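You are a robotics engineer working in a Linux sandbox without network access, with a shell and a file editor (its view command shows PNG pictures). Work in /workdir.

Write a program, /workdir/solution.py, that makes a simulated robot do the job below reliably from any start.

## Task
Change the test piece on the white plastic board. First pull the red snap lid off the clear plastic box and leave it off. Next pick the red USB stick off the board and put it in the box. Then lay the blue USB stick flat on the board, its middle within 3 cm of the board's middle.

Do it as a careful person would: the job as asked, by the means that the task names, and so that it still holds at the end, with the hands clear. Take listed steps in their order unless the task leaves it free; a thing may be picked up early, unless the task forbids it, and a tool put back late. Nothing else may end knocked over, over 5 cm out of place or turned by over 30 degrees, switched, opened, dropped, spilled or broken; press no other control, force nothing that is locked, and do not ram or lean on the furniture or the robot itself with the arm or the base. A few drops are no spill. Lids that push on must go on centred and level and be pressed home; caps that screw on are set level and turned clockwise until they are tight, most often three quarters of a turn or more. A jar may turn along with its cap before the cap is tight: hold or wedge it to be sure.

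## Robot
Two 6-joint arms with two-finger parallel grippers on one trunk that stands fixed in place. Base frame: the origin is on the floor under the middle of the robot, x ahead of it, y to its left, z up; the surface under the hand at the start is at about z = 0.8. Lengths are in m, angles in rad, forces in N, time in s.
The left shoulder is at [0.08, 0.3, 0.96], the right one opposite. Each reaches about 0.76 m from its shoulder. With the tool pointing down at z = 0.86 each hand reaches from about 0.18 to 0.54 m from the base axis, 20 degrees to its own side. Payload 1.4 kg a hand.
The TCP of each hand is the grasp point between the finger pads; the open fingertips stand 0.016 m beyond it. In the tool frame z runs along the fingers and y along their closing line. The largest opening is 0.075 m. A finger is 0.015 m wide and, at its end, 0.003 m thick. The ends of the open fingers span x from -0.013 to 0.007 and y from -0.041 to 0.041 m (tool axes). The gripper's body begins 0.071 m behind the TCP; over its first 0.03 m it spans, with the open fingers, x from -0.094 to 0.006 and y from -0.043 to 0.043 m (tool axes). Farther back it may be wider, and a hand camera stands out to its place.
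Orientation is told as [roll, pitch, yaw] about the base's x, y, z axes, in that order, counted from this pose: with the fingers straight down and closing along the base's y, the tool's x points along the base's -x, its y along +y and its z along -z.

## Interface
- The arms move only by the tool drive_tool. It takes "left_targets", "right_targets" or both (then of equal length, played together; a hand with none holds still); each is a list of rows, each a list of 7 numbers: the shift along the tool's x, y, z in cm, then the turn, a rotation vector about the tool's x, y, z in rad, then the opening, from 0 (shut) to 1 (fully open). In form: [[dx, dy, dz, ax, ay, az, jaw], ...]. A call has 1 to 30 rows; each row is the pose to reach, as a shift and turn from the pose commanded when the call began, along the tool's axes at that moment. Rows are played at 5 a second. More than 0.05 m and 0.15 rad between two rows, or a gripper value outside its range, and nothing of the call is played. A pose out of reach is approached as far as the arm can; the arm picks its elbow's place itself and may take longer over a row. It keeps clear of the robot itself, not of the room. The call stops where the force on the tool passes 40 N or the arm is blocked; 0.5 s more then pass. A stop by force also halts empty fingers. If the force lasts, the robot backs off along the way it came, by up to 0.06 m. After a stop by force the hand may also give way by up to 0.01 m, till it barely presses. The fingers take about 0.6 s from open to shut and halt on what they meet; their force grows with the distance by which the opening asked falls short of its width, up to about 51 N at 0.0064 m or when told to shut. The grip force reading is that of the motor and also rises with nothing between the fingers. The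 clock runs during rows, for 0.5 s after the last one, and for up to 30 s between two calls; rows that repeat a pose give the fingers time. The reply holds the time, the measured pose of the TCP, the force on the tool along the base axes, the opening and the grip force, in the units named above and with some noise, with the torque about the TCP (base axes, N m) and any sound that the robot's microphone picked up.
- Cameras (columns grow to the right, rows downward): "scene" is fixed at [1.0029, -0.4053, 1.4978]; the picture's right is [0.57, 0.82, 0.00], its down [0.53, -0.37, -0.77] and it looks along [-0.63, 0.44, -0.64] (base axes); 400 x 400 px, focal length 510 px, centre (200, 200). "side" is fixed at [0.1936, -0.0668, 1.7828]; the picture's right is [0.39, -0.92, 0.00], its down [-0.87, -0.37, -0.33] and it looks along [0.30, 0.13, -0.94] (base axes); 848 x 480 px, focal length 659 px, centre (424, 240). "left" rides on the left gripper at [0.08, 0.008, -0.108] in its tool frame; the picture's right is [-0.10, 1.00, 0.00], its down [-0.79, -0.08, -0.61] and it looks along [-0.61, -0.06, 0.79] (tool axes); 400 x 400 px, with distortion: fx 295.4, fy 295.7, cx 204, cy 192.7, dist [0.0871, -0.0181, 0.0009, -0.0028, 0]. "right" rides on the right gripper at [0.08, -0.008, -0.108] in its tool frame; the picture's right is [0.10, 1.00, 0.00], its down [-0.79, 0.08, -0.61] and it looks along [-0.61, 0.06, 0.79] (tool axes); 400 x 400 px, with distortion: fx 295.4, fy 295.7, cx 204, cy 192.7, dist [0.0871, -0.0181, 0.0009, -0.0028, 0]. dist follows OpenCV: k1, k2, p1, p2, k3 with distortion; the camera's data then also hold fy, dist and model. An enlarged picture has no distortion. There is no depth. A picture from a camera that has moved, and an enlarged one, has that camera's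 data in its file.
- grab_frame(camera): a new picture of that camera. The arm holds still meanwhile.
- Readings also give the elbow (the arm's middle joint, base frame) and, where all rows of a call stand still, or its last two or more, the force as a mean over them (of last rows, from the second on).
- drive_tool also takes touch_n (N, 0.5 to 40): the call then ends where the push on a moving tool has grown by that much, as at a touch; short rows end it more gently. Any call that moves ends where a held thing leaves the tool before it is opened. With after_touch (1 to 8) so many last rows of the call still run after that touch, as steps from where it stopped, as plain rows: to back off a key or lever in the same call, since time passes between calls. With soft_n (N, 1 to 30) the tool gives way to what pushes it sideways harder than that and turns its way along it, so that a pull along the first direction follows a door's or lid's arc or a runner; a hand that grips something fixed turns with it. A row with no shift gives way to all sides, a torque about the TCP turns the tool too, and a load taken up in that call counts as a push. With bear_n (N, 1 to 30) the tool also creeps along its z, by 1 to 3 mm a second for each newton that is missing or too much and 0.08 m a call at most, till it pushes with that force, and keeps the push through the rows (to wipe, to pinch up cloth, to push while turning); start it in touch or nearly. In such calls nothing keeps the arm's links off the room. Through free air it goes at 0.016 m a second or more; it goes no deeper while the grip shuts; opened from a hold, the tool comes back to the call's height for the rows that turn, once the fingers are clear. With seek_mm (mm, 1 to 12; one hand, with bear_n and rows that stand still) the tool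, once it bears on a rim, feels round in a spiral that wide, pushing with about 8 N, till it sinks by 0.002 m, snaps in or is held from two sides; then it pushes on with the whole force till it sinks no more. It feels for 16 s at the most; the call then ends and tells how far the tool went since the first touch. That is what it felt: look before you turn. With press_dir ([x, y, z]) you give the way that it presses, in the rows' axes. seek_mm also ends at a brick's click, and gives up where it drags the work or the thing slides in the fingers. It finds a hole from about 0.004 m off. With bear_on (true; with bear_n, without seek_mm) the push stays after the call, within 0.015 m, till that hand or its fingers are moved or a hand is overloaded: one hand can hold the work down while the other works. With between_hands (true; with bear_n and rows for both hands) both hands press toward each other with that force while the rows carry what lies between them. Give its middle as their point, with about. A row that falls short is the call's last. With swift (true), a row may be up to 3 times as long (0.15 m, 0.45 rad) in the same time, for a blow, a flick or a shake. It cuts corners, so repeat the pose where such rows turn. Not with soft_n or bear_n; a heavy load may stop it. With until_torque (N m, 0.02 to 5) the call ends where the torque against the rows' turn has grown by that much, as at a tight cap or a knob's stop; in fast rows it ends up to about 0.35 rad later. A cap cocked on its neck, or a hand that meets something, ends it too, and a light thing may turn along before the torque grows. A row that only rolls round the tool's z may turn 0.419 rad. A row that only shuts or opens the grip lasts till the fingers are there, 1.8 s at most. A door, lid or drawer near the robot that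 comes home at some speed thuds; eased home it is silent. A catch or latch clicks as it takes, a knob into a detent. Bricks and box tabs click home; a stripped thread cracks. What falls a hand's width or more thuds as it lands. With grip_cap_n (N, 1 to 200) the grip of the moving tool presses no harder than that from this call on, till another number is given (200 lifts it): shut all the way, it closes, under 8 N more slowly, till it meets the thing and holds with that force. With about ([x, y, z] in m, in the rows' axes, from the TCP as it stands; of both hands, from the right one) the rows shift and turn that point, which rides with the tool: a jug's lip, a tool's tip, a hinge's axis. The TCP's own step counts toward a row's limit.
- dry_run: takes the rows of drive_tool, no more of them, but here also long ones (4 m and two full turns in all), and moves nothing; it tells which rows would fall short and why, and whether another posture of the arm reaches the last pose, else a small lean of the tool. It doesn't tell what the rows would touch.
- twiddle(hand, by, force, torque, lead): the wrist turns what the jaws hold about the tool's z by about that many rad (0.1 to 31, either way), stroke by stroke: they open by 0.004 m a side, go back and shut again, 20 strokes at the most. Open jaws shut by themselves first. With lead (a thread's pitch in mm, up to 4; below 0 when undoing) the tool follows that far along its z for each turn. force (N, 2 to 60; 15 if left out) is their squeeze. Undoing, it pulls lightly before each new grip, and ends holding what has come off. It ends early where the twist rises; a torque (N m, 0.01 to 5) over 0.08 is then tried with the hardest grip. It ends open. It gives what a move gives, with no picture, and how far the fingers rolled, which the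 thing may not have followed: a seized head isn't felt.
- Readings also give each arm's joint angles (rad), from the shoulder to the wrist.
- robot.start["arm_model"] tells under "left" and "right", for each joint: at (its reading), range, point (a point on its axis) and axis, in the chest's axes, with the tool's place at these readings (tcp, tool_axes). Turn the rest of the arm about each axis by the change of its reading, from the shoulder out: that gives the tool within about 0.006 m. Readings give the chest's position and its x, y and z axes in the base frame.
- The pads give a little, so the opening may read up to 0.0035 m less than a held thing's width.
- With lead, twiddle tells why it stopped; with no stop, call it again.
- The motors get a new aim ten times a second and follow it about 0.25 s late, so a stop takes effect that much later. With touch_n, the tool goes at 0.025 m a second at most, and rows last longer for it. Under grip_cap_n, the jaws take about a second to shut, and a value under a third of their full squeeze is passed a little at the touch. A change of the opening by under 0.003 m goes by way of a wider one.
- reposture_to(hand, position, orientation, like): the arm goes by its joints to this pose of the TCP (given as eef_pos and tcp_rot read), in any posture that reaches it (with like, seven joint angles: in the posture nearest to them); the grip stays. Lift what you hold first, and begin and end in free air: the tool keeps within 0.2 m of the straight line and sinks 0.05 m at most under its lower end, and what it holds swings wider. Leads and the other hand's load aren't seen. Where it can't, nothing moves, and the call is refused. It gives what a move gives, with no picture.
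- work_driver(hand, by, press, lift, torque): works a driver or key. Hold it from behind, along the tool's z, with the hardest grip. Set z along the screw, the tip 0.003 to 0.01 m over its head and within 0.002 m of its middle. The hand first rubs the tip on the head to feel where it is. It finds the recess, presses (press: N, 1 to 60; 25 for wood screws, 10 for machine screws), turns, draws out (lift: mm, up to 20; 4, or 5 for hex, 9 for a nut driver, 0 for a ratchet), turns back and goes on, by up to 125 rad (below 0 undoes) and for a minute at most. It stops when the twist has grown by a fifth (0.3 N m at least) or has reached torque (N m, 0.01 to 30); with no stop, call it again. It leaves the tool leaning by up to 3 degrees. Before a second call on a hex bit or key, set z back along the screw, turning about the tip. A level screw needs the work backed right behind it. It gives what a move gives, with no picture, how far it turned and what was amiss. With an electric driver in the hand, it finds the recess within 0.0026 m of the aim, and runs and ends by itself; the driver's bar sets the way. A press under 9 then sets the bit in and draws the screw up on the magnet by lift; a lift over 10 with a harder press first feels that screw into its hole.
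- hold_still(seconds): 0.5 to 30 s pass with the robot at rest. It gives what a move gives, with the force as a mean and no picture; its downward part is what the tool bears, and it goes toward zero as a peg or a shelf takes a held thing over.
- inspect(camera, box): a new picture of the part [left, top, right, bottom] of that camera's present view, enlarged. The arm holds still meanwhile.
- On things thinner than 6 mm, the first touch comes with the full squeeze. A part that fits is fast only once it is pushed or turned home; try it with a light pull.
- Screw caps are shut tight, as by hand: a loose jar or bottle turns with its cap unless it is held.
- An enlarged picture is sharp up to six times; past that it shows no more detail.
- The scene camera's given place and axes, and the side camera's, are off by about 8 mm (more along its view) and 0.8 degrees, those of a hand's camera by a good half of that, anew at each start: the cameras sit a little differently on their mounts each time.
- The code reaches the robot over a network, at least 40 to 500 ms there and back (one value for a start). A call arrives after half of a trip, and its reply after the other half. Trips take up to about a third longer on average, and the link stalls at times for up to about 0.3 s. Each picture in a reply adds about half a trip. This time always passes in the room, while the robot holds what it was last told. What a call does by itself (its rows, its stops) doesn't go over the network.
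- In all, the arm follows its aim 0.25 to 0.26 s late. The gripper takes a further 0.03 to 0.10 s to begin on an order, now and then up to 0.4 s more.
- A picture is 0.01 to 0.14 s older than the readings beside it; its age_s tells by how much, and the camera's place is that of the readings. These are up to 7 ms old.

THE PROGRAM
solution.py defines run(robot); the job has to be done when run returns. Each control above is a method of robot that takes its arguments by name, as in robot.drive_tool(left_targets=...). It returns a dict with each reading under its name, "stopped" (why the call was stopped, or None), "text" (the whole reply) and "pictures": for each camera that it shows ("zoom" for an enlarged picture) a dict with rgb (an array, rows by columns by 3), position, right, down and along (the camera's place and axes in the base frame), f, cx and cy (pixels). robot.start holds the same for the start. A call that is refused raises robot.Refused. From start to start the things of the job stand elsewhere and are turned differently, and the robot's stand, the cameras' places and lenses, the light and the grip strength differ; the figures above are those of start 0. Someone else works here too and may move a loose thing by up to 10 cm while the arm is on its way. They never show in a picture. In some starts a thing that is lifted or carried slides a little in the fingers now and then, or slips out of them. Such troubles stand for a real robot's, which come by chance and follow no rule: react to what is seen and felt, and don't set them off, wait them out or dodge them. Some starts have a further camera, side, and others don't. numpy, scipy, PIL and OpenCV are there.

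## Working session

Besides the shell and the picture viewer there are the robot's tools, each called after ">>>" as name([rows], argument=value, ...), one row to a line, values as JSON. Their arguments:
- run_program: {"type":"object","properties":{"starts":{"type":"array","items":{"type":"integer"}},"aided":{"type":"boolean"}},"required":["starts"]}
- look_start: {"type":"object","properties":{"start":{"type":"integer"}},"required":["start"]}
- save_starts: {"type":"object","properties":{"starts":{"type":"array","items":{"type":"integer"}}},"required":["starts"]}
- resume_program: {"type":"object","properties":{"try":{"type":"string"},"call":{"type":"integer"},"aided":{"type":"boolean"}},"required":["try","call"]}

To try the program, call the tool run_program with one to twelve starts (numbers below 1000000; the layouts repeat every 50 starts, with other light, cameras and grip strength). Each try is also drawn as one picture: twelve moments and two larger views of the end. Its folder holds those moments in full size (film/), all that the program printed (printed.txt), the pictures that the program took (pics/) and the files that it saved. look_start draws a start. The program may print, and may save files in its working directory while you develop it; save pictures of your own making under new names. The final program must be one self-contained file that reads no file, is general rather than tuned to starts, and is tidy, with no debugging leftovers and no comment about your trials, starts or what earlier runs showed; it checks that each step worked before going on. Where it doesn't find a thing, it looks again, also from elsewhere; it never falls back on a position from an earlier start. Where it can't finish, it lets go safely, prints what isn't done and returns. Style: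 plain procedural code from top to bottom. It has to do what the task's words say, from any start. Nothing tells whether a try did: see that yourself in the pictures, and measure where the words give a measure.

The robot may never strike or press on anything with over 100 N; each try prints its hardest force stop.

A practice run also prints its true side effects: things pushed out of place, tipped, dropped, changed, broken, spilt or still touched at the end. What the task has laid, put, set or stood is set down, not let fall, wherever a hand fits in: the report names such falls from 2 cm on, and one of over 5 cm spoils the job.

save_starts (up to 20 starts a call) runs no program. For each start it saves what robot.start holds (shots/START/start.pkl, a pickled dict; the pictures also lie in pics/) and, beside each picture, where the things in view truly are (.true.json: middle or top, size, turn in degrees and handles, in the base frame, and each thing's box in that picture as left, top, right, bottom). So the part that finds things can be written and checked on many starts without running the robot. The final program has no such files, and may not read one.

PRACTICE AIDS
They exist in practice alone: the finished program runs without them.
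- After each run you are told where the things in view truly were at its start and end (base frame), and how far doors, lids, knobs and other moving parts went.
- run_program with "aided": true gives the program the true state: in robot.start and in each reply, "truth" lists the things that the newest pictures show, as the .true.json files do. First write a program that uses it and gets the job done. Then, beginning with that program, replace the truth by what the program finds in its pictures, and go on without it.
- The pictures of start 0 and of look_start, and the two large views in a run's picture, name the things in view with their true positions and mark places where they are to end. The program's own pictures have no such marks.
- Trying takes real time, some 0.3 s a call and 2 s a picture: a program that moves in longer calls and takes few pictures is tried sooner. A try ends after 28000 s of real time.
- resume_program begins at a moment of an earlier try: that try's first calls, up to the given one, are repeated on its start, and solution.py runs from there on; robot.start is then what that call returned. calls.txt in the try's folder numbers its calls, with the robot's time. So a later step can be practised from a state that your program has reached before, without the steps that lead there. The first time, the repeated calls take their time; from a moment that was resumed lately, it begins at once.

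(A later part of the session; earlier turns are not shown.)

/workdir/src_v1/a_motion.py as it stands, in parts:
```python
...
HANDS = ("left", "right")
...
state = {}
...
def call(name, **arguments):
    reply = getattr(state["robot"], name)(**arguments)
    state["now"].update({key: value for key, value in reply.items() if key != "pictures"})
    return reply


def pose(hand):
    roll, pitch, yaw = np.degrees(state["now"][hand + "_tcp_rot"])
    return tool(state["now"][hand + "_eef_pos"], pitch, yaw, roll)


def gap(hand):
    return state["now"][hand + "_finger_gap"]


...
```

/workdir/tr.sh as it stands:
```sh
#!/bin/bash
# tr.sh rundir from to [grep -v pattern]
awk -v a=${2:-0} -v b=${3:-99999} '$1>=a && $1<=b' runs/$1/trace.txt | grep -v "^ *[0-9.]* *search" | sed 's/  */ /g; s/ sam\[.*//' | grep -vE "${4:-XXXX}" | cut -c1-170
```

>>> run_program(starts=[105,107,113,116,118,119,120,121,122,123,124,125], aided=true)

```text
start 105: the program ran to its end; ended at 1092 s after 466 calls; force stops 0; side effects: tub was pushed out of place; picture: runs/020_start105/film.png
truly, at the start (base frame, m): sample box middle [0.5, -0.105, 0.83], turned -90.0 degrees; usb stick middle [0.339, 0.202, 0.817], turned 178.0 degrees; usb stick middle [0.384, -0.138, 0.804], turned -90.0 degrees; white plastic board middle [0.41, 0.23, 0.806], turned 178.0 degrees; camera target plate middle [0.278, 0.372, 0.813], turned 177.0 degrees; lid middle [0.5, -0.105, 0.859], turned -90.0 degrees; usb stick middle [0.69, -0.285, 0.804], turned -94.0 degrees; usb stick middle [0.695, -0.39, 0.804], turned -87.0 degrees; dowel pin middle [0.714, -0.211, 0.829], turned -90.0 degrees; dowel pin middle [0.714, -0.159, 0.829], turned -90.0 degrees; usb stick middle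 [0.745, -0.29, 0.804], turned -85.0 degrees; red test lead middle [0.745, 0.244, 0.803]; pin stand middle [0.74, -0.185, 0.809], turned -90.0 degrees; usb stick middle [0.75, -0.385, 0.804], turned -96.0 degrees; dowel pin middle [0.766, -0.211, 0.829], turned -90.0 degrees; dowel pin middle [0.766, -0.159, 0.829], turned -90.0 degrees
truly, at the end (base frame, m): sample box middle [0.36, -0.174, 0.836], turned -153.0 degrees; usb stick middle [0.364, -0.173, 0.813], turned 140.0 degrees; usb stick middle [0.35, -0.137, 0.804], turned -140.0 degrees; white plastic board middle [0.41, 0.23, 0.806], turned 178.0 degrees; camera target plate middle [0.278, 0.372, 0.813], turned 177.0 degrees; lid middle [0.364, -0.317, 0.813], turned -114.0 degrees
82.1 ['open_box', 'pull_lid'] None heard: pop
96.9 ['lower', 'follow'] stopped in row 1 (left hand): 
96.9 LOST left 0.0714 ['set_down', 'lower', 'follow'] <0.415 -0.006 0.897 h-107 t83>
Not done: lay the blue stick on the board
time 1092.0 calls 466 pics 131 {'left': array([11.,  8.,  1.]), 'right': array([ 5., -0., -6.])}

start 107: the program ran to its end; ended at 354 s after 236 calls; force stops 0; side effects: none; picture: runs/020_start107/film.png
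truly, at the start (base frame, m): sample box middle [0.489, -0.17, 0.83], turned -90.0 degrees; usb stick middle [0.418, 0.203, 0.817], turned 88.0 degrees; usb stick middle [0.35, -0.116, 0.804], turned -90.0 degrees; white plastic board middle [0.446, 0.132, 0.806], turned 88.0 degrees; lid middle [0.489, -0.17, 0.859], turned -90.0 degrees; camera target plate middle [0.587, 0.264, 0.813], turned 88.0 degrees; dowel pin middle [0.764, -0.211, 0.829], turned -90.0 degrees; dowel pin middle [0.764, -0.159, 0.829], turned -90.0 degrees; pin stand middle [0.79, -0.185, 0.809], turned -90.0 degrees; red test lead middle [0.795, 0.244, 0.803]; dowel pin middle [0.816, -0.211, 0.829], turned -90.0 degrees; dowel pin middle [0.816, -0.159, 0.829], turned -90.0 degrees
truly, at the end (base frame, m): sample box middle [0.497, -0.168, 0.83], turned -90.0 degrees; usb stick middle [0.499, -0.171, 0.808], turned 89.0 degrees; usb stick middle [0.432, 0.131, 0.817], turned -88.0 degrees; white plastic board middle [0.446, 0.132, 0.806], turned 88.0 degrees; lid middle [0.379, -0.449, 0.813], turned -111.0 degrees
70.5 ['open_box', 'pull_lid'] None heard: pop
Done.
time 353.3 calls 236 pics 40 {'left': array([-1.,  1., -0.]), 'right': array([-2.,  3.,  0.])}

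start 113: the program ran to its end; ended at 391 s after 235 calls; force stops 0; side effects: none; picture: runs/020_start113/film.png
truly, at the start (base frame, m): sample box middle [0.392, -0.17, 0.83], turned -90.0 degrees; usb stick middle [0.491, 0.151, 0.817], turned -15.0 degrees; usb stick middle [0.285, -0.253, 0.804], turned -90.0 degrees; white plastic board middle [0.416, 0.14, 0.806], turned -15.0 degrees; lid middle [0.392, -0.17, 0.859], turned -90.0 degrees; usb stick middle [0.582, -0.35, 0.804], turned -94.0 degrees; usb stick middle [0.637, -0.355, 0.804], turned -85.0 degrees; usb stick middle [0.587, -0.455, 0.804], turned -87.0 degrees; dowel pin middle [0.664, -0.211, 0.829], turned -90.0 degrees; usb stick middle [0.642, -0.45, 0.804], turned -96.0 degrees; camera target plate middle [0.511, -0.028, 0.813], turned -16.0 degrees; dowel pin middle [0.664, -0.159, 0.829], turned -90.0 degrees; usb stick middle [0.692, -0.35, 0.804], turned -102.0 degrees; red test lead middle [0.695, 0.244, 0.803]; pin stand middle [0.69, -0.185, 0.809], turned -90.0 degrees; dowel pin middle [0.716, -0.211, 0.829], turned -90.0 degrees
truly, at the end (base frame, m): sample box middle [0.383, -0.168, 0.83], turned -88.0 degrees; usb stick middle [0.388, -0.176, 0.808], turned -72.0 degrees; usb stick middle [0.425, 0.137, 0.817], turned 180.0 degrees; white plastic board middle [0.416, 0.14, 0.806], turned -15.0 degrees; lid middle [0.405, -0.448, 0.813], turned -110.0 degrees; usb stick middle [0.587, -0.455, 0.804], turned -87.0 degrees; usb stick middle [0.582, -0.35, 0.804], turned -94.0 degrees; usb stick middle [0.642, -0.45, 0.804], turned -96.0 degrees; bench scale tare button middle [0.639, -0.705, 0.819], slid to -0.0 (shut 0.0, open 0.002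)
truly, parts that move: bench scale tare button slides from 0 (shut) to 2 (open) mm: -0 at the start, -0 to -0 on the way, -0 at the end
68.2 ['open_box', 'pull_lid'] None heard: pop
Done.
time 390.5 calls 235 pics 47 {'left': array([ 9.,  2., -2.]), 'right': array([ 8., -2., -7.])}

start 116: the program ran to its end; ended at 458 s after 288 calls; force stops 0; side effects: none; picture: runs/020_start116/film.png
truly, at the start (base frame, m): sample box middle [0.518, -0.17, 0.83], turned -90.0 degrees; usb stick middle [0.468, 0.105, 0.817], turned -164.0 degrees; usb stick middle [0.436, -0.19, 0.804], turned -90.0 degrees; white plastic board middle [0.527, 0.153, 0.806], turned -164.0 degrees; camera target plate middle [0.359, 0.249, 0.813], turned -165.0 degrees; lid middle [0.518, -0.17, 0.859], turned -90.0 degrees; usb stick middle [0.708, -0.35, 0.804], turned -94.0 degrees; usb stick middle [0.713, -0.455, 0.804], turned -87.0 degrees; dowel pin middle [0.764, -0.211, 0.829], turned -90.0 degrees; dowel pin middle [0.764, -0.159, 0.829], turned -90.0 degrees; red test lead middle [0.795, 0.244, 0.803]; pin stand middle [0.79, -0.185, 0.809], turned -90.0 degrees; dowel pin middle [0.816, -0.211, 0.829], turned -90.0 degrees; dowel pin middle [0.816, -0.159, 0.829], turned -90.0 degrees
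truly, at the end (base frame, m): sample box middle [0.539, -0.174, 0.83], turned -91.0 degrees; usb stick middle [0.54, -0.173, 0.808], turned -92.0 degrees; usb stick middle [0.526, 0.151, 0.817], turned 90.0 degrees; white plastic board middle [0.527, 0.153, 0.806], turned -164.0 degrees; lid middle [0.436, -0.431, 0.813], turned -114.0 degrees; camera target plate middle [0.359, 0.249, 0.813], turned -165.0 degrees
69.2 ['open_box', 'pull_lid'] None heard: pop
Done.
time 457.4 calls 288 pics 47 {'left': array([-2.,  0., -3.]), 'right': array([ 4.,  0., -8.])}

start 118: the program ran to its end; ended at 494 s after 240 calls; force stops 0; side effects: none; picture: runs/020_start118/film.png
truly, at the start (base frame, m): sample box middle [0.5, -0.273, 0.83], turned -90.0 degrees; usb stick middle [0.472, 0.006, 0.817], turned -60.0 degrees; usb stick middle [0.333, -0.317, 0.804], turned -90.0 degrees; white plastic board middle [0.411, 0.051, 0.806], turned -59.0 degrees; lid middle [0.5, -0.273, 0.859], turned -90.0 degrees; camera target plate middle [0.361, -0.136, 0.813], turned -60.0 degrees; dowel pin middle [0.714, -0.261, 0.829], turned -90.0 degrees; dowel pin middle [0.714, -0.209, 0.829], turned -90.0 degrees; usb stick middle [0.69, -0.453, 0.804], turned -94.0 degrees; pin stand middle [0.74, -0.235, 0.809], turned -90.0 degrees; red test lead middle [0.745, 0.194, 0.803]; dowel pin middle [0.766, -0.261, 0.829], turned -90.0 degrees; dowel pin middle [0.766, -0.209, 0.829], turned -90.0 degrees; usb stick middle [0.745, -0.458, 0.804], turned -85.0 degrees; usb stick middle [0.695, -0.558, 0.804], turned -87.0 degrees; usb stick middle [0.8, -0.453, 0.804], turned -102.0 degrees
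truly, at the end (base frame, m): sample box middle [0.499, -0.281, 0.83], turned -91.0 degrees; usb stick middle [0.496, -0.286, 0.808], turned -88.0 degrees; usb stick middle [0.419, 0.056, 0.817], turned -90.0 degrees; white plastic board middle [0.411, 0.051, 0.806], turned -59.0 degrees; lid middle [0.407, -0.547, 0.813], turned -109.0 degrees
100.4 ['open_box', 'pull_lid'] None heard: pop
Done.
time 492.3 calls 240 pics 42 {'left': array([ 2., -3.,  4.]), 'right': array([-8.,  8.,  7.])}

start 119: the program ran to its end; ended at 429 s after 291 calls; force stops 0; side effects: none; picture: runs/020_start119/film.png
truly, at the start (base frame, m): sample box middle [0.55, -0.205, 0.83], turned -90.0 degrees; usb stick middle [0.54, 0.076, 0.817], turned -75.0 degrees; usb stick middle [0.449, -0.151, 0.804], turned -90.0 degrees; white plastic board middle [0.493, 0.136, 0.806], turned -75.0 degrees; lid middle [0.55, -0.205, 0.859], turned -90.0 degrees; camera target plate middle [0.395, -0.031, 0.813], turned -76.0 degrees; usb stick middle [0.74, -0.385, 0.804], turned -94.0 degrees; dowel pin middle [0.764, -0.211, 0.829], turned -90.0 degrees; dowel pin middle [0.764, -0.159, 0.829], turned -90.0 degrees; usb stick middle [0.745, -0.49, 0.804], turned -87.0 degrees; red test lead middle [0.795, 0.244, 0.803]; pin stand middle [0.79, -0.185, 0.809], turned -90.0 degrees; usb stick middle [0.795, -0.39, 0.804], turned -85.0 degrees; dowel pin middle [0.816, -0.211, 0.829], turned -90.0 degrees; dowel pin middle [0.816, -0.159, 0.829], turned -90.0 degrees
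truly, at the end (base frame, m): sample box middle [0.545, -0.207, 0.83], turned -91.0 degrees; usb stick middle [0.544, -0.21, 0.808], turned 89.0 degrees; usb stick middle [0.489, 0.139, 0.817], turned 86.0 degrees; white plastic board middle [0.493, 0.136, 0.806], turned -75.0 degrees; lid middle [0.422, -0.466, 0.813], turned -109.0 degrees
74.6 ['open_box', 'pull_lid'] None heard: pop
Done.
time 428.6 calls 291 pics 45 {'left': array([-3., -4.,  4.]), 'right': array([-7.,  1.,  3.])}

start 120: the program ran to its end; ended at 431 s after 266 calls; force stops 0; side effects: none; picture: runs/020_start120/film.png
truly, at the start (base frame, m): sample box middle [0.55, -0.114, 0.83], turned -90.0 degrees; usb stick middle [0.413, 0.171, 0.817], turned -158.0 degrees; usb stick middle [0.343, -0.181, 0.804], turned -90.0 degrees; white plastic board middle [0.467, 0.225, 0.806], turned -158.0 degrees; camera target plate middle [0.29, 0.303, 0.813], turned -159.0 degrees; lid middle [0.55, -0.114, 0.859], turned -90.0 degrees; usb stick middle [0.74, -0.294, 0.804], turned -94.0 degrees; usb stick middle [0.745, -0.399, 0.804], turned -87.0 degrees; dowel pin middle [0.764, -0.211, 0.829], turned -90.0 degrees; dowel pin middle [0.764, -0.159, 0.829], turned -90.0 degrees; usb stick middle [0.795, -0.299, 0.804], turned -85.0 degrees; red test lead middle [0.795, 0.244, 0.803]; pin stand middle [0.79, -0.185, 0.809], turned -90.0 degrees; dowel pin middle [0.816, -0.211, 0.829], turned -90.0 degrees; dowel pin middle [0.816, -0.159, 0.829], turned -90.0 degrees
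truly, at the end (base frame, m): sample box middle [0.535, -0.123, 0.83], turned -93.0 degrees; usb stick middle [0.535, -0.125, 0.808], turned -91.0 degrees; usb stick middle [0.463, 0.217, 0.817], turned 92.0 degrees; white plastic board middle [0.467, 0.225, 0.806], turned -158.0 degrees; camera target plate middle [0.29, 0.303, 0.813], turned -159.0 degrees; lid middle [0.421, -0.37, 0.813], turned -111.0 degrees
70.2 ['open_box', 'pull_lid'] None heard: pop
Done.
time 429.9 calls 266 pics 47 {'left': array([ 5.,  3., -0.]), 'right': array([-4., -1.,  1.])}

start 121: the program ran to its end; ended at 371 s after 237 calls; force stops 0; side effects: none; picture: runs/020_start121/film.png
truly, at the start (base frame, m): sample box middle [0.539, -0.17, 0.83], turned -90.0 degrees; usb stick middle [0.498, 0.151, 0.817], turned -73.0 degrees; usb stick middle [0.36, -0.127, 0.804], turned -90.0 degrees; white plastic board middle [0.449, 0.209, 0.806], turned -73.0 degrees; lid middle [0.539, -0.17, 0.859], turned -90.0 degrees; camera target plate middle [0.356, 0.039, 0.813], turned -74.0 degrees; dowel pin middle [0.714, -0.211, 0.829], turned -90.0 degrees; usb stick middle [0.729, -0.35, 0.804], turned -94.0 degrees; dowel pin middle [0.714, -0.159, 0.829], turned -90.0 degrees; red test lead middle [0.745, 0.244, 0.803]; pin stand middle [0.74, -0.185, 0.809], turned -90.0 degrees; usb stick middle [0.734, -0.455, 0.804], turned -87.0 degrees; dowel pin middle [0.766, -0.211, 0.829], turned -90.0 degrees; dowel pin middle [0.766, -0.159, 0.829], turned -90.0 degrees; usb stick middle [0.784, -0.355, 0.804], turned -85.0 degrees; usb stick middle [0.789, -0.45, 0.804], turned -96.0 degrees
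truly, at the end (base frame, m): sample box middle [0.524, -0.177, 0.83], turned -90.0 degrees; usb stick middle [0.523, -0.187, 0.808], turned 90.0 degrees; usb stick middle [0.442, 0.216, 0.817], turned -91.0 degrees; white plastic board middle [0.449, 0.209, 0.806], turned -73.0 degrees; lid middle [0.403, -0.389, 0.813], turned -111.0 degrees
72.2 ['open_box', 'pull_lid'] None heard: pop
Done.
time 370.0 calls 237 pics 38 {'left': array([-3., -1.,  0.]), 'right': array([4., 6., 1.])}

start 122: the program ran to its end; ended at 440 s after 251 calls; force stops 0; side effects: none; picture: runs/020_start122/film.png
truly, at the start (base frame, m): sample box middle [0.424, -0.17, 0.83], turned -90.0 degrees; usb stick middle [0.478, 0.198, 0.817], turned 18.0 degrees; usb stick middle [0.324, -0.238, 0.804], turned -90.0 degrees; white plastic board middle [0.421, 0.148, 0.806], turned 18.0 degrees; lid middle [0.424, -0.17, 0.859], turned -90.0 degrees; usb stick middle [0.614, -0.35, 0.804], turned -94.0 degrees; usb stick middle [0.619, -0.455, 0.804], turned -87.0 degrees; usb stick middle [0.669, -0.355, 0.804], turned -85.0 degrees; camera target plate middle [0.592, 0.058, 0.813], turned 17.0 degrees; usb stick middle [0.674, -0.45, 0.804], turned -96.0 degrees; dowel pin middle [0.714, -0.211, 0.829], turned -90.0 degrees; usb stick middle [0.724, -0.35, 0.804], turned -102.0 degrees; dowel pin middle [0.714, -0.159, 0.829], turned -90.0 degrees; red test lead middle [0.745, 0.244, 0.803]; pin stand middle [0.74, -0.185, 0.809], turned -90.0 degrees; dowel pin middle [0.766, -0.211, 0.829], turned -90.0 degrees
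truly, at the end (base frame, m): sample box middle [0.431, -0.169, 0.83], turned -89.0 degrees; usb stick middle [0.43, -0.147, 0.808], turned -87.0 degrees; usb stick middle [0.413, 0.147, 0.817], turned 89.0 degrees; white plastic board middle [0.421, 0.148, 0.806], turned 18.0 degrees; lid middle [0.398, -0.433, 0.813], turned -112.0 degrees; usb stick middle [0.619, -0.455, 0.804], turned -87.0 degrees; usb stick middle [0.614, -0.35, 0.804], turned -94.0 degrees
92.3 ['open_box', 'pull_lid'] None heard: pop
336.8 ['move', 'follow'] stopped in row 6 (left hand): 
336.8 LOST left 0.0169 ['lower', 'move', 'follow'] <0.417 0.148 0.852 h-84 t23>
Done.
time 438.7 calls 251 pics 40 {'left': array([ 1., -2., -6.]), 'right': array([-7., -5.,  4.])}

start 123: the program ran to its end; ended at 465 s after 283 calls; force stops 0; side effects: none; picture: runs/020_start123/film.png
truly, at the start (base frame, m): sample box middle [0.45, -0.115, 0.83], turned -90.0 degrees; usb stick middle [0.372, 0.175, 0.817], turned -163.0 degrees; usb stick middle [0.242, -0.181, 0.804], turned -90.0 degrees; white plastic board middle [0.43, 0.224, 0.806], turned -163.0 degrees; camera target plate middle [0.26, 0.317, 0.813], turned -164.0 degrees; lid middle [0.45, -0.115, 0.859], turned -90.0 degrees; usb stick middle [0.64, -0.295, 0.804], turned -94.0 degrees; dowel pin middle [0.664, -0.211, 0.829], turned -90.0 degrees; dowel pin middle [0.664, -0.159, 0.829], turned -90.0 degrees; usb stick middle [0.695, -0.3, 0.804], turned -85.0 degrees; red test lead middle [0.695, 0.244, 0.803]; pin stand middle [0.69, -0.185, 0.809], turned -90.0 degrees; dowel pin middle [0.716, -0.211, 0.829], turned -90.0 degrees; dowel pin middle [0.716, -0.159, 0.829], turned -90.0 degrees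; usb stick middle [0.75, -0.295, 0.804], turned -102.0 degrees; crimp pin middle [0.765, 0.446, 0.803], turned 68.0 degrees
truly, at the end (base frame, m): sample box middle [0.454, -0.121, 0.83], turned -88.0 degrees; usb stick middle [0.456, -0.159, 0.808], turned 70.0 degrees; usb stick middle [0.429, 0.224, 0.817], turned -90.0 degrees; white plastic board middle [0.43, 0.224, 0.806], turned -163.0 degrees; lid middle [0.349, -0.474, 0.813], turned -105.0 degrees; camera target plate middle [0.26, 0.317, 0.813], turned -164.0 degrees; bench scale tare button middle [0.639, -0.705, 0.819], slid to -0.0 (shut 0.0, open 0.002)
truly, parts that move: bench scale tare button slides from 0 (shut) to 2 (open) mm: -0 at the start, -0 to -0 on the way, -0 at the end
75.5 ['open_box', 'pull_lid'] None heard: pop
Done.
time 464.3 calls 283 pics 48 {'left': array([ 2.,  1., -0.]), 'right': array([ 5.,  1., -1.])}

start 124: the program ran to its end; ended at 437 s after 275 calls; force stops 0; side effects: none; picture: runs/020_start124/film.png
truly, at the start (base frame, m): sample box middle [0.445, -0.12, 0.83], turned -90.0 degrees; usb stick middle [0.545, 0.274, 0.817], turned -6.0 degrees; usb stick middle [0.357, -0.191, 0.804], turned -90.0 degrees; white plastic board middle [0.472, 0.251, 0.806], turned -6.0 degrees; lid middle [0.445, -0.12, 0.859], turned -90.0 degrees; usb stick middle [0.635, -0.3, 0.804], turned -94.0 degrees; usb stick middle [0.64, -0.405, 0.804], turned -87.0 degrees; camera target plate middle [0.594, 0.101, 0.813], turned -6.0 degrees; usb stick middle [0.69, -0.305, 0.804], turned -85.0 degrees; usb stick middle [0.695, -0.4, 0.804], turned -96.0 degrees; dowel pin middle [0.714, -0.161, 0.829], turned -90.0 degrees; red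 test lead middle [0.745, 0.294, 0.803]; usb stick middle [0.745, -0.3, 0.804], turned -102.0 degrees; dowel pin middle [0.714, -0.109, 0.829], turned -90.0 degrees; pin stand middle [0.74, -0.135, 0.809], turned -90.0 degrees; dowel pin middle [0.766, -0.161, 0.829], turned -90.0 degrees
truly, at the end (base frame, m): sample box middle [0.453, -0.117, 0.83], turned -88.0 degrees; usb stick middle [0.457, -0.083, 0.808], turned -76.0 degrees; usb stick middle [0.46, 0.254, 0.817], turned 93.0 degrees; white plastic board middle [0.472, 0.251, 0.806], turned -6.0 degrees; lid middle [0.397, -0.403, 0.813], turned -112.0 degrees; usb stick middle [0.64, -0.405, 0.804], turned -87.0 degrees
66.7 ['open_box', 'pull_lid'] None heard: pop
79.8 ['lower', 'follow'] stopped in row 1 (right hand):
79.8 LOST right 0.0111 ['set_down', 'lower', 'follow'] <0.371 -0.357 0.842 h-110 t0>
Done.
time 436.8 calls 275 pics 49 {'left': array([-4.,  5., -3.]), 'right': array([-7., -0.,  6.])}

start 125: the program ran to its end; ended at 446 s after 290 calls; force stops 0; side effects: none; picture: runs/020_start125/film.png
truly, at the start (base frame, m): sample box middle [0.541, -0.12, 0.83], turned -90.0 degrees; usb stick middle [0.375, 0.182, 0.817], turned 170.0 degrees; usb stick middle [0.341, -0.201, 0.804], turned -90.0 degrees; white plastic board middle [0.449, 0.199, 0.806], turned 170.0 degrees; camera target plate middle [0.34, 0.359, 0.813], turned 169.0 degrees; lid middle [0.541, -0.12, 0.859], turned -90.0 degrees; usb stick middle [0.731, -0.3, 0.804], turned -94.0 degrees; dowel pin middle [0.714, -0.161, 0.829], turned -90.0 degrees; red test lead middle [0.745, 0.294, 0.803]; dowel pin middle [0.714, -0.109, 0.829], turned -90.0 degrees; pin stand middle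 [0.74, -0.135, 0.809], turned -90.0 degrees; dowel pin middle [0.766, -0.161, 0.829], turned -90.0 degrees; crimp pin middle [0.754, 0.094, 0.803], turned -59.0 degrees; dowel pin middle [0.766, -0.109, 0.829], turned -90.0 degrees
truly, at the end (base frame, m): sample box middle [0.53, -0.119, 0.83], turned -90.0 degrees; usb stick middle [0.529, -0.113, 0.808], turned -90.0 degrees; usb stick middle [0.454, 0.193, 0.817], turned 88.0 degrees; white plastic board middle [0.449, 0.199, 0.806], turned 170.0 degrees; camera target plate middle [0.34, 0.359, 0.813], turned 169.0 degrees; lid middle [0.407, -0.332, 0.813], turned -109.0 degrees
71.2 ['open_box', 'pull_lid'] None heard: pop
Done.
time 445.1 calls 290 pics 47 {'left': array([-9.,  3.,  3.]), 'right': array([ 4., -0.,  2.])}
```

```bash
cd /workdir; ./tr.sh 020_start105 45 260 "XXX" | cut -c1-200 | head -120
```

```text
 45.4 lower right <0.462 -0.055 0.882 h-23 t6> 0.008 0.025 = 0.002
 46.9 gap right 0.0109 call 31 <0.464 -0.054 0.885 h-25 t7> ['lift_closed_box', 'set_jaw']
 52.6 >grip_underside
 58.9 pic 8 left call 36 <0.423 0.116 1.016 h-90 t75>
 58.9 underside [ -3.4 164.7 -9.3 2.9 -9.9 12.4] q=0.34
 63.5 pic 9 left call 38 <0.416 0.047 0.962 h-109 t79>
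 63.5 underside [-7.5 74.7 1.4 -0.8 -1.9 -1.1] q=0.94
 66.2 pic 10 left call 40 <0.415 0.025 0.938 h-108 t79>
 66.2 underside [-4.9 41.5 1. 0.7 -0.2 -0.6] q=0.95
 67.8 pic 11 left call 42 <0.416 0.026 0.933 h-108 t79>
 67.8 underside [-3.3 38.8 -1.8 0.6 0.4 -0.2] q=0.97
 69.4 pic 12 left call 44 <0.418 0.026 0.932 h-108 t79>
 69.4 underside [-2.7 37.6 -1.3 0.8 0.7 -0. ] q=0.95
 71.0 pic 13 left call 46 <0.423 0.029 0.936 h-107 t80>
 71.0 underside [ 2. 42.9 -1.2 -0.6 -0.5 0.3] q=0.94
 75.4 pic 14 left call 49 <0.417 -0.000 0.912 h-107 t79>
 75.4 underside [-0.5 15.1 0.3 3.2 0.7 1.1] q=0.97
 78.0 pic 15 left call 51 <0.417 -0.010 0.900 h-107 t83>
 78.0 underside [-0.2 2.9 -1.9 2. 0.6 0.2] q=0.91
 80.2 gap left 0.0714 call 52 <0.417 -0.010 0.900 h-107 t83> ['grip_underside', 'set_jaw']
 80.2 >pull_lid
 82.1 !! 54 ['take_lid_off', 'open_box', 'pull_lid'] None heard: pop
 83.2 pull_lid = True
 83.2 >lay_lid_aside
 87.0 >set_down right <0.350 -0.257 0.839 h0 t0> 0.040
 96.9 !! 64 ['set_down', 'lower', 'follow'] stopped in row 1 (left hand): the held thing left the tool; the commanded pose is now the measured one
 96.9 gap left 0.0 call 64 <0.415 -0.006 0.897 h-107 t83> ['lower', 'follow']
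 97.9 lower right <0.350 -0.257 0.839 h0 t0> 0.008 0.030 = 0.005
 99.4 gap right 0.0398 call 66 <0.348 -0.258 0.845 h70 t0> ['set_down', 'set_jaw']
 104.5 set_down = True
 104.5 >hand_over_box
 106.0 gap right 0.0498 call 70 <0.348 -0.258 0.940 h3 t0> ['hand_over_box', 'set_jaw']
 106.0 >withdraw_left
 107.9 gap left 0.075 call 71 <0.415 -0.006 0.897 h-107 t83> ['withdraw_left', 'set_jaw']
 121.7 pic 16 side call 76
 121.7 pic 17 scene call 77
 121.7 find_open_box pic <0.513 -0.079 0.800 h3 t0> 0.130 30 = [[0.383 <0.491 -0.057 0.800 h-34 t0>]]
 121.7 find_open_box pic <0.513 -0.079 0.800 h3 t0> 0.220 90 = [[0.580 <0.736 -0.214 0.800 h16 t0>]]
 121.7 find_open_box pic <0.513 -0.079 0.800 h3 t0> 0.130 30 = [[0.391 <0.504 -0.051 0.800 h-30 t0>]]
 121.7 find_open_box pic <0.513 -0.079 0.800 h3 t0> 0.220 90 = [[0.781 <0.491 -0.039 0.800 h-50 t0>]]
 121.7 take_lid_off = True
 121.7 >put_red_in_box
 121.7 pic 18 side call 78
 121.7 pic 19 scene call 79
 121.7 find_open_box pic <0.513 -0.079 0.800 h3 t0> 0.130 30 = [[0.386 <0.482 -0.053 0.800 h-24 t0>]]
 121.7 find_open_box pic <0.513 -0.079 0.800 h3 t0> 0.220 90 = [[0.594 <0.737 -0.207 0.800 h15 t0>]]
 121.7 find_open_box pic <0.513 -0.079 0.800 h3 t0> 0.130 30 = [[0.382 <0.503 -0.051 0.800 h-31 t0>]]
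 121.7 find_open_box pic <0.513 -0.079 0.800 h3 t0> 0.220 90 = [[0.773 <0.495 -0.036 0.800 h-50 t0>]]
 121.7 sticks pic red = [[0.978 <0.338 0.196 0.813 h-92 t0>]]
 121.7 sticks pic red = [[1.000 <0.329 0.223 0.813 h-92 t0>]]
 121.7 >carry red <0.329 0.223 0.813 h-92 t0> [..] [pic pic]
 121.7 >pick left red <0.329 0.223 0.813 h-92 t0>
 144.1 gap left 0.04 call 80 <0.272 0.550 0.985 h-22 t6> ['pick', 'set_jaw']
 144.1 >approach left <0.329 0.223 0.813 h-92 t0> [0.070 0.025]
 148.5 pic 20 left call 82 <0.234 0.229 0.983 h1 t22>
 148.5 sticks pic red = [[0.891 <0.336 0.216 0.812 h-87 t0>]]
 154.5 pic 21 left call 85 <0.337 0.216 0.898 h2 t22>
 154.5 sticks pic red = [[0.848 <0.336 0.204 0.812 h-86 t1>]]
 159.2 pic 22 left call 88 <0.335 0.204 0.853 h2 t23>
 159.2 sticks pic red = [[0.455 <0.305 0.295 0.813 h-84 t0>] [0.455 <0.305 0.295 0.813 h-84 t0>]]
 166.9 pic 23 left call 92 <0.241 0.196 0.981 h3 t24>
 166.9 sticks pic red = [[0.891 <0.306 0.307 0.817 h-83 t1>]]
 170.9 pic 24 left call 94 <0.209 0.298 0.984 h9 t23>
 170.9 sticks pic red = [[0.891 <0.305 0.311 0.813 h-84 t0>]]
 177.3 pic 25 left call 98 <0.306 0.311 0.900 h5 t22>
 177.3 sticks pic red = [[0.848 <0.312 0.300 0.810 h-84 t1>]]
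 181.9 pic 26 left call 101 <0.311 0.300 0.852 h6 t23>
 181.9 sticks pic red = [[0.848 <0.314 0.298 0.808 h-84 t0>]]
 186.5 approach = [<0.314 0.298 0.808 h-84 t0> <0.314 0.298 0.825 h6 t22>]
 194.3 lower left <0.314 0.298 0.825 h6 t22> 0.008 0.030 = 0.002
 195.8 gap left 0.0184 call 113 <0.316 0.300 0.828 h7 t23> ['pick', 'set_jaw']
 199.5 pick = <0.314 0.298 0.808 h-84 t0>
 199.5 relay_spot [pic pic] = <0.340 0.000 0.800 h0 t0>
 203.6 >set_down left <0.340 0.000 0.817 h0 t22> 0.029
 217.4 lower left <0.340 0.000 0.817 h0 t22> 0.008 0.030 = 0.002
 218.9 gap left 0.0294 call 129 <0.341 -0.002 0.819 h-7 t23> ['set_down', 'set_jaw']
 225.1 set_down = True
 225.1 carry = False
 231.1 pic 27 side call 134
 231.1 pic 28 scene call 135
 231.1 find_open_box pic <0.495 -0.036 0.800 h-50 t0> 0.130 30 = [[0.595 <0.505 -0.064 0.800 h-50 t0>]]
 231.1 find_open_box pic <0.495 -0.036 0.800 h-50 t0> 0.220 90 = [[0.595 <0.505 -0.064 0.800 h-50 t0>]]
 231.1 find_open_box pic <0.495 -0.036 0.800 h-50 t0> 0.130 30 = [[0.800 <0.495 -0.036 0.800 h-51 t0>]]
 231.1 sticks pic red = [[0.957 <0.339 -0.007 0.800 h-97 t0>]]
 231.1 sticks pic red = [[1.000 <0.329 0.015 0.800 h-96 t0>]]
 231.1 >carry red <0.329 0.015 0.800 h-96 t0> [..] [pic pic]
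 231.1 >pick right red <0.329 0.015 0.800 h-96 t0>
 239.9 gap right 0.0398 call 136 <0.270 -0.549 0.993 h-3 t6> ['pick', 'set_jaw']
 239.9 >approach right <0.329 0.015 0.800 h-96 t0> [0.070 0.025]
 245.9 pic 29 right call 138 <0.236 0.025 0.966 h-7 t21>
 245.9 sticks pic red = [[0.891 <0.333 0.037 0.808 h-94 t0>]]
 252.6 pic 30 right call 142 <0.335 0.039 0.895 h-4 t22>
 252.6 sticks pic red = [[0.783 <0.334 0.025 0.808 h-94 t0>] [0.739 <0.334 0.025 0.808 h-94 t0>]]
 257.4 pic 31 right call 145 <0.334 0.025 0.849 h-4 t22>
 257.4 sticks pic red = [[0.761 <0.332 0.022 0.807 h-94 t0>] [0.761 <0.332 0.022 0.807 h-94 t0>]]
```

View /workdir/runs/020_start105/film.png

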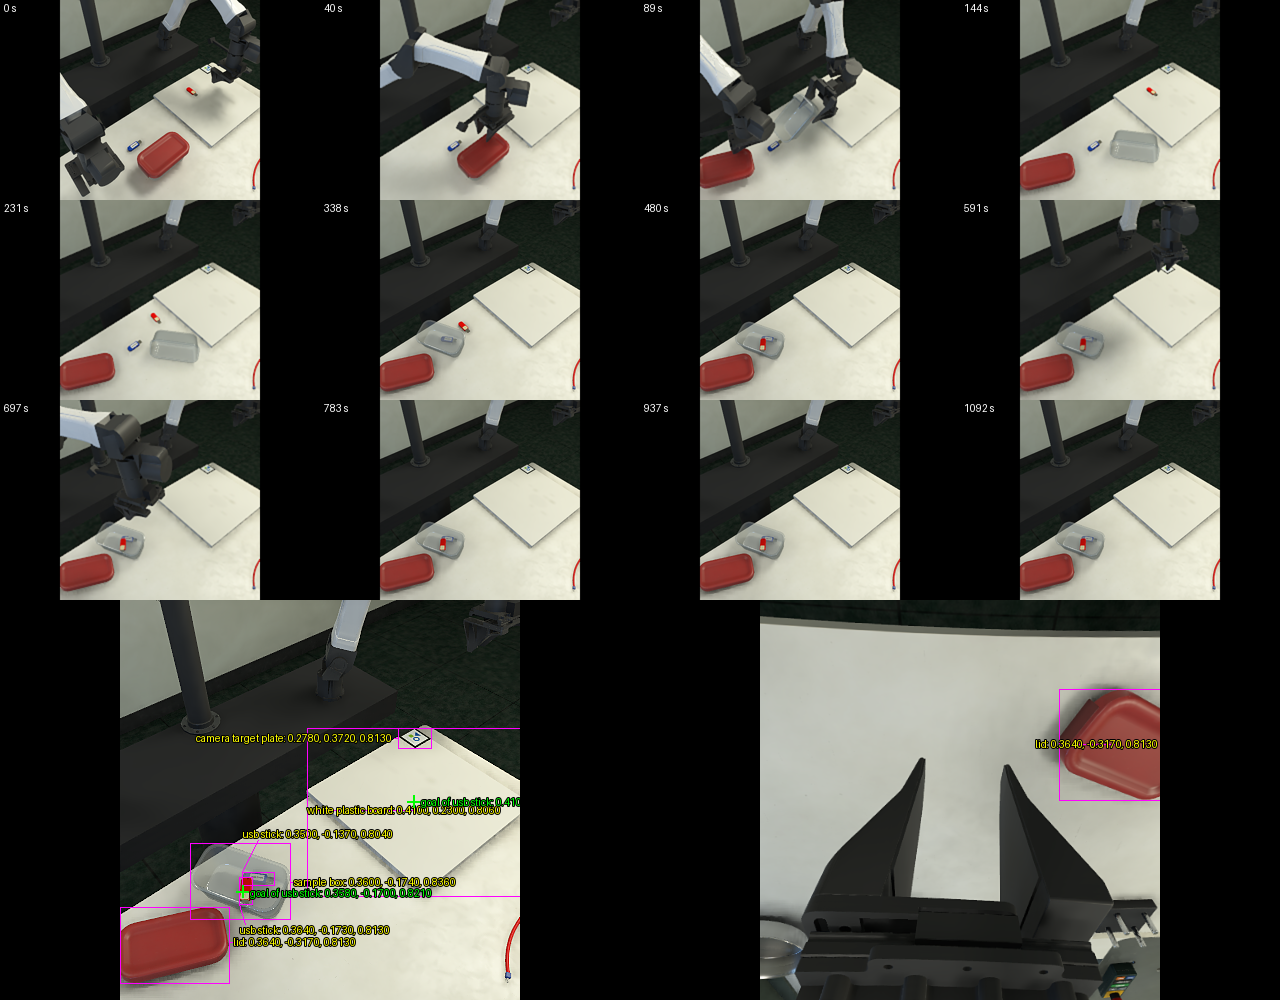

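```bash
cd /workdir && sed -n 50,70p runs/020_start105/calls.txt | cut -c1-150; cat src/a_motion.py src/b_vision.py src/c_task.py > solution.py; cat >> solution.py <<'E'

def run(robot):
    np.set_printoptions(precision=4, suppress=True)
    state.update(robot=robot, now=dict(robot.start), jaw={hand: 0.0 for hand in HANDS}, mounts={hand: [] for hand in HANDS})
    for i in range(22):
        r = call("hold_still", seconds=0.9)
        r = call("grab_frame", camera="scene")
        t = [t for t in r["truth"] if t["name"] == "sample box"]
        print(r["time"], gap("left"), r["left_gripper_force"], gap("right"), [(x["centre"], x["yaw"]) for x in t], pose("left")[:3, 3])
    print(t)
E
```

```text
50 78.0 s drive_tool
51 78.2 s grab_frame
52 80.2 s drive_tool
53 81.1 s drive_tool
54 82.1 s drive_tool
55 83.2 s drive_tool
56 87.0 s drive_tool
57 89.4 s drive_tool
58 90.3 s drive_tool
59 91.3 s drive_tool
60 93.2 s drive_tool
61 94.1 s drive_tool
62 95.1 s drive_tool
63 96.0 s drive_tool
64 96.9 s drive_tool
65 97.9 s drive_tool
66 99.4 s drive_tool
67 101.3 s drive_tool
68 102.5 s drive_tool
69 104.5 s drive_tool
70 106.0 s drive_tool
```

>>> resume_program(try="020_start105", call=55, aided=true)

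```text
start 105: the program crashed; ended at 85 s after 2 calls; force stops 0; side effects: tub tipped; tub was pushed out of place; board is still touched; tub is still touched; tub/cap is still touched; tub does not stay where it was left; picture: runs/021_start105/film.png
truly, at the start (base frame, m): sample box middle [0.5, -0.105, 0.83], turned -90.0 degrees; usb stick middle [0.339, 0.202, 0.817], turned 178.0 degrees; usb stick middle [0.384, -0.138, 0.804], turned -90.0 degrees; white plastic board middle [0.41, 0.23, 0.806], turned 178.0 degrees; camera target plate middle [0.278, 0.372, 0.813], turned 177.0 degrees; lid middle [0.5, -0.105, 0.859], turned -90.0 degrees; usb stick middle [0.69, -0.285, 0.804], turned -94.0 degrees; usb stick middle [0.695, -0.39, 0.804], turned -87.0 degrees; dowel pin middle [0.714, -0.211, 0.829], turned -90.0 degrees; dowel pin middle [0.714, -0.159, 0.829], turned -90.0 degrees; usb stick middle [0.745, -0.29, 0.804], turned -85.0 degrees; red test lead middle [0.745, 0.244, 0.803]; pin stand middle [0.74, -0.185, 0.809], turned -90.0 degrees; usb stick middle [0.75, -0.385, 0.804], turned -96.0 degrees; dowel pin middle [0.766, -0.211, 0.829], turned -90.0 degrees; dowel pin middle [0.766, -0.159, 0.829], turned -90.0 degrees
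truly, at the end (base frame, m): sample box middle [0.409, -0.055, 0.91], turned -101.0 degrees; usb stick middle [0.339, 0.202, 0.817], turned 178.0 degrees; usb stick middle [0.384, -0.138, 0.804], turned -90.0 degrees; white plastic board middle [0.41, 0.23, 0.806], turned 178.0 degrees; lid middle [0.412, -0.101, 0.962], turned -100.0 degrees; dowel pin middle [0.714, -0.159, 0.829], turned -90.0 degrees; crimp pin middle [0.754, 0.044, 0.803], turned -59.0 degrees; dowel pin middle [0.714, -0.211, 0.829], turned -90.0 degrees; pin stand middle [0.74, -0.185, 0.809], turned -90.0 degrees; dowel pin middle [0.766, -0.159, 0.829], turned -90.0 degrees; camera target plate middle [0.278, 0.372, 0.813], turned 177.0 degrees; usb stick middle [0.69, -0.285, 0.804], turned -94.0 degrees; dowel pin middle [0.766, -0.211, 0.829], turned -90.0 degrees; red test lead middle [0.745, 0.244, 0.803]
Traceback (most recent call last):
  File "solution.py", line 1222, in run
    print(r["time"], gap("left"), r["left_gripper_force"], gap("right"), [(x["centre"], x["yaw"]) for x in t], pose("left")[:3, 3])
          ~^^^^^^^^
KeyError: 'time'
```

```bash
cd /workdir && sed -i 's/print(r\["time"\], gap("left"), r\["left_gripper_force"\]/print(state["now"]["time"], gap("left"), state["now"]["left_gripper_force"]/' solution.py && tail -4 solution.py
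```

```text
        r = call("grab_frame", camera="scene")
        t = [t for t in r["truth"] if t["name"] == "sample box"]
        print(state["now"]["time"], gap("left"), state["now"]["left_gripper_force"], gap("right"), [(x["centre"], x["yaw"]) for x in t], pose("left")[:3, 3])
    print(t)
```

>>> resume_program(try="020_start105", call=55, aided=true)

```text
start 105: the program ran to its end; ended at 127 s after 44 calls; force stops 0; side effects: board is still touched; tub/cap is still touched; picture: runs/022_start105/film.png
truly, at the start (base frame, m): sample box middle [0.5, -0.105, 0.83], turned -90.0 degrees; usb stick middle [0.339, 0.202, 0.817], turned 178.0 degrees; usb stick middle [0.384, -0.138, 0.804], turned -90.0 degrees; white plastic board middle [0.41, 0.23, 0.806], turned 178.0 degrees; camera target plate middle [0.278, 0.372, 0.813], turned 177.0 degrees; lid middle [0.5, -0.105, 0.859], turned -90.0 degrees; usb stick middle [0.69, -0.285, 0.804], turned -94.0 degrees; usb stick middle [0.695, -0.39, 0.804], turned -87.0 degrees; dowel pin middle [0.714, -0.211, 0.829], turned -90.0 degrees; dowel pin middle [0.714, -0.159, 0.829], turned -90.0 degrees; usb stick middle [0.745, -0.29, 0.804], turned -85.0 degrees; red test lead middle [0.745, 0.244, 0.803]; pin stand middle [0.74, -0.185, 0.809], turned -90.0 degrees; usb stick middle [0.75, -0.385, 0.804], turned -96.0 degrees; dowel pin middle [0.766, -0.211, 0.829], turned -90.0 degrees; dowel pin middle [0.766, -0.159, 0.829], turned -90.0 degrees
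truly, at the end (base frame, m): sample box middle [0.463, -0.005, 0.83], turned -142.0 degrees; usb stick middle [0.339, 0.202, 0.817], turned 178.0 degrees; usb stick middle [0.384, -0.138, 0.804], turned -90.0 degrees; white plastic board middle [0.41, 0.23, 0.806], turned 178.0 degrees; lid middle [0.413, -0.102, 0.965], turned -100.0 degrees; dowel pin middle [0.714, -0.159, 0.829], turned -90.0 degrees; crimp pin middle [0.754, 0.044, 0.803], turned -59.0 degrees; dowel pin middle [0.714, -0.211, 0.829], turned -90.0 degrees; pin stand middle [0.74, -0.185, 0.809], turned -90.0 degrees; dowel pin middle [0.766, -0.159, 0.829], turned -90.0 degrees; camera target plate middle [0.278, 0.372, 0.813], turned 177.0 degrees; usb stick middle [0.69, -0.285, 0.804], turned -94.0 degrees; dowel pin middle [0.766, -0.211, 0.829], turned -90.0 degrees; red test lead middle [0.745, 0.244, 0.803]
84.9 0.0714 50.5 0.0109 [([0.409, -0.055, 0.91], -101.0)] [ 0.4153 -0.0054  0.8961]
86.9 0.0714 50.2 0.0109 [([0.409, -0.055, 0.91], -101.0)] [ 0.4153 -0.0054  0.8961]
88.9 0.0714 50.5 0.0109 [([0.409, -0.055, 0.91], -101.0)] [ 0.4153 -0.0054  0.8961]
90.9 0.0714 50.0 0.0109 [([0.409, -0.055, 0.91], -101.0)] [ 0.4154 -0.0054  0.8961]
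92.9 0.0714 49.9 0.0109 [([0.409, -0.055, 0.91], -101.0)] [ 0.4154 -0.0054  0.8961]
94.9 0.0714 50.0 0.0109 [([0.409, -0.055, 0.91], -101.0)] [ 0.4154 -0.0054  0.8962]
96.9 0.0 39.1 0.0109 [([0.467, -0.01, 0.838], -142.0)] [ 0.4154 -0.0054  0.8962]
98.9 0.0 39.6 0.0109 [([0.463, -0.005, 0.83], -142.0)] [ 0.4154 -0.0054  0.8962]
100.9 0.0 39.3 0.0109 [([0.463, -0.005, 0.83], -142.0)] [ 0.4154 -0.0054  0.8962]
102.8 0.0 39.3 0.0109 [([0.463, -0.005, 0.83], -142.0)] [ 0.4154 -0.0054  0.8962]
104.8 0.0 39.7 0.0109 [([0.463, -0.005, 0.83], -142.0)] [ 0.4154 -0.0054  0.8962]
106.8 0.0 39.4 0.0109 [([0.463, -0.005, 0.83], -142.0)] [ 0.4154 -0.0054  0.8962]
108.9 0.0 39.0 0.0109 [([0.463, -0.005, 0.83], -142.0)] [ 0.4154 -0.0054  0.8962]
110.8 0.0 39.0 0.0109 [([0.463, -0.005, 0.83], -142.0)] [ 0.4154 -0.0054  0.8962]
112.8 0.0 39.7 0.0109 [([0.463, -0.005, 0.83], -142.0)] [ 0.4154 -0.0054  0.8962]
114.8 0.0 39.1 0.0109 [([0.463, -0.005, 0.83], -142.0)] [ 0.4154 -0.0054  0.8962]
116.8 0.0 39.2 0.0109 [([0.463, -0.005, 0.83], -142.0)] [ 0.4154 -0.0054  0.8962]
118.8 0.0 39.6 0.0109 [([0.463, -0.005, 0.83], -142.0)] [ 0.4154 -0.0054  0.8962]
120.9 0.0 39.6 0.0109 [([0.463, -0.005, 0.83], -142.0)] [ 0.4154 -0.0054  0.8962]
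122.9 0.0 39.4 0.0109 [([0.463, -0.005, 0.83], -142.0)] [ 0.4154 -0.0054  0.8962]
124.8 0.0 39.5 0.0109 [([0.463, -0.005, 0.83], -142.0)] [ 0.4154 -0.0054  0.8962]
126.8 0.0 39.3 0.0109 [([0.463, -0.005, 0.83], -142.0)] [ 0.4154 -0.0054  0.8962]
[{'name': 'sample box', 'centre': [0.463, -0.005, 0.83], 'size': [0.162, 0.09, 0.061], 'yaw': -142.0, 'tilt': 0, 'foot_top_z': [0.8, 0.861]}]
```

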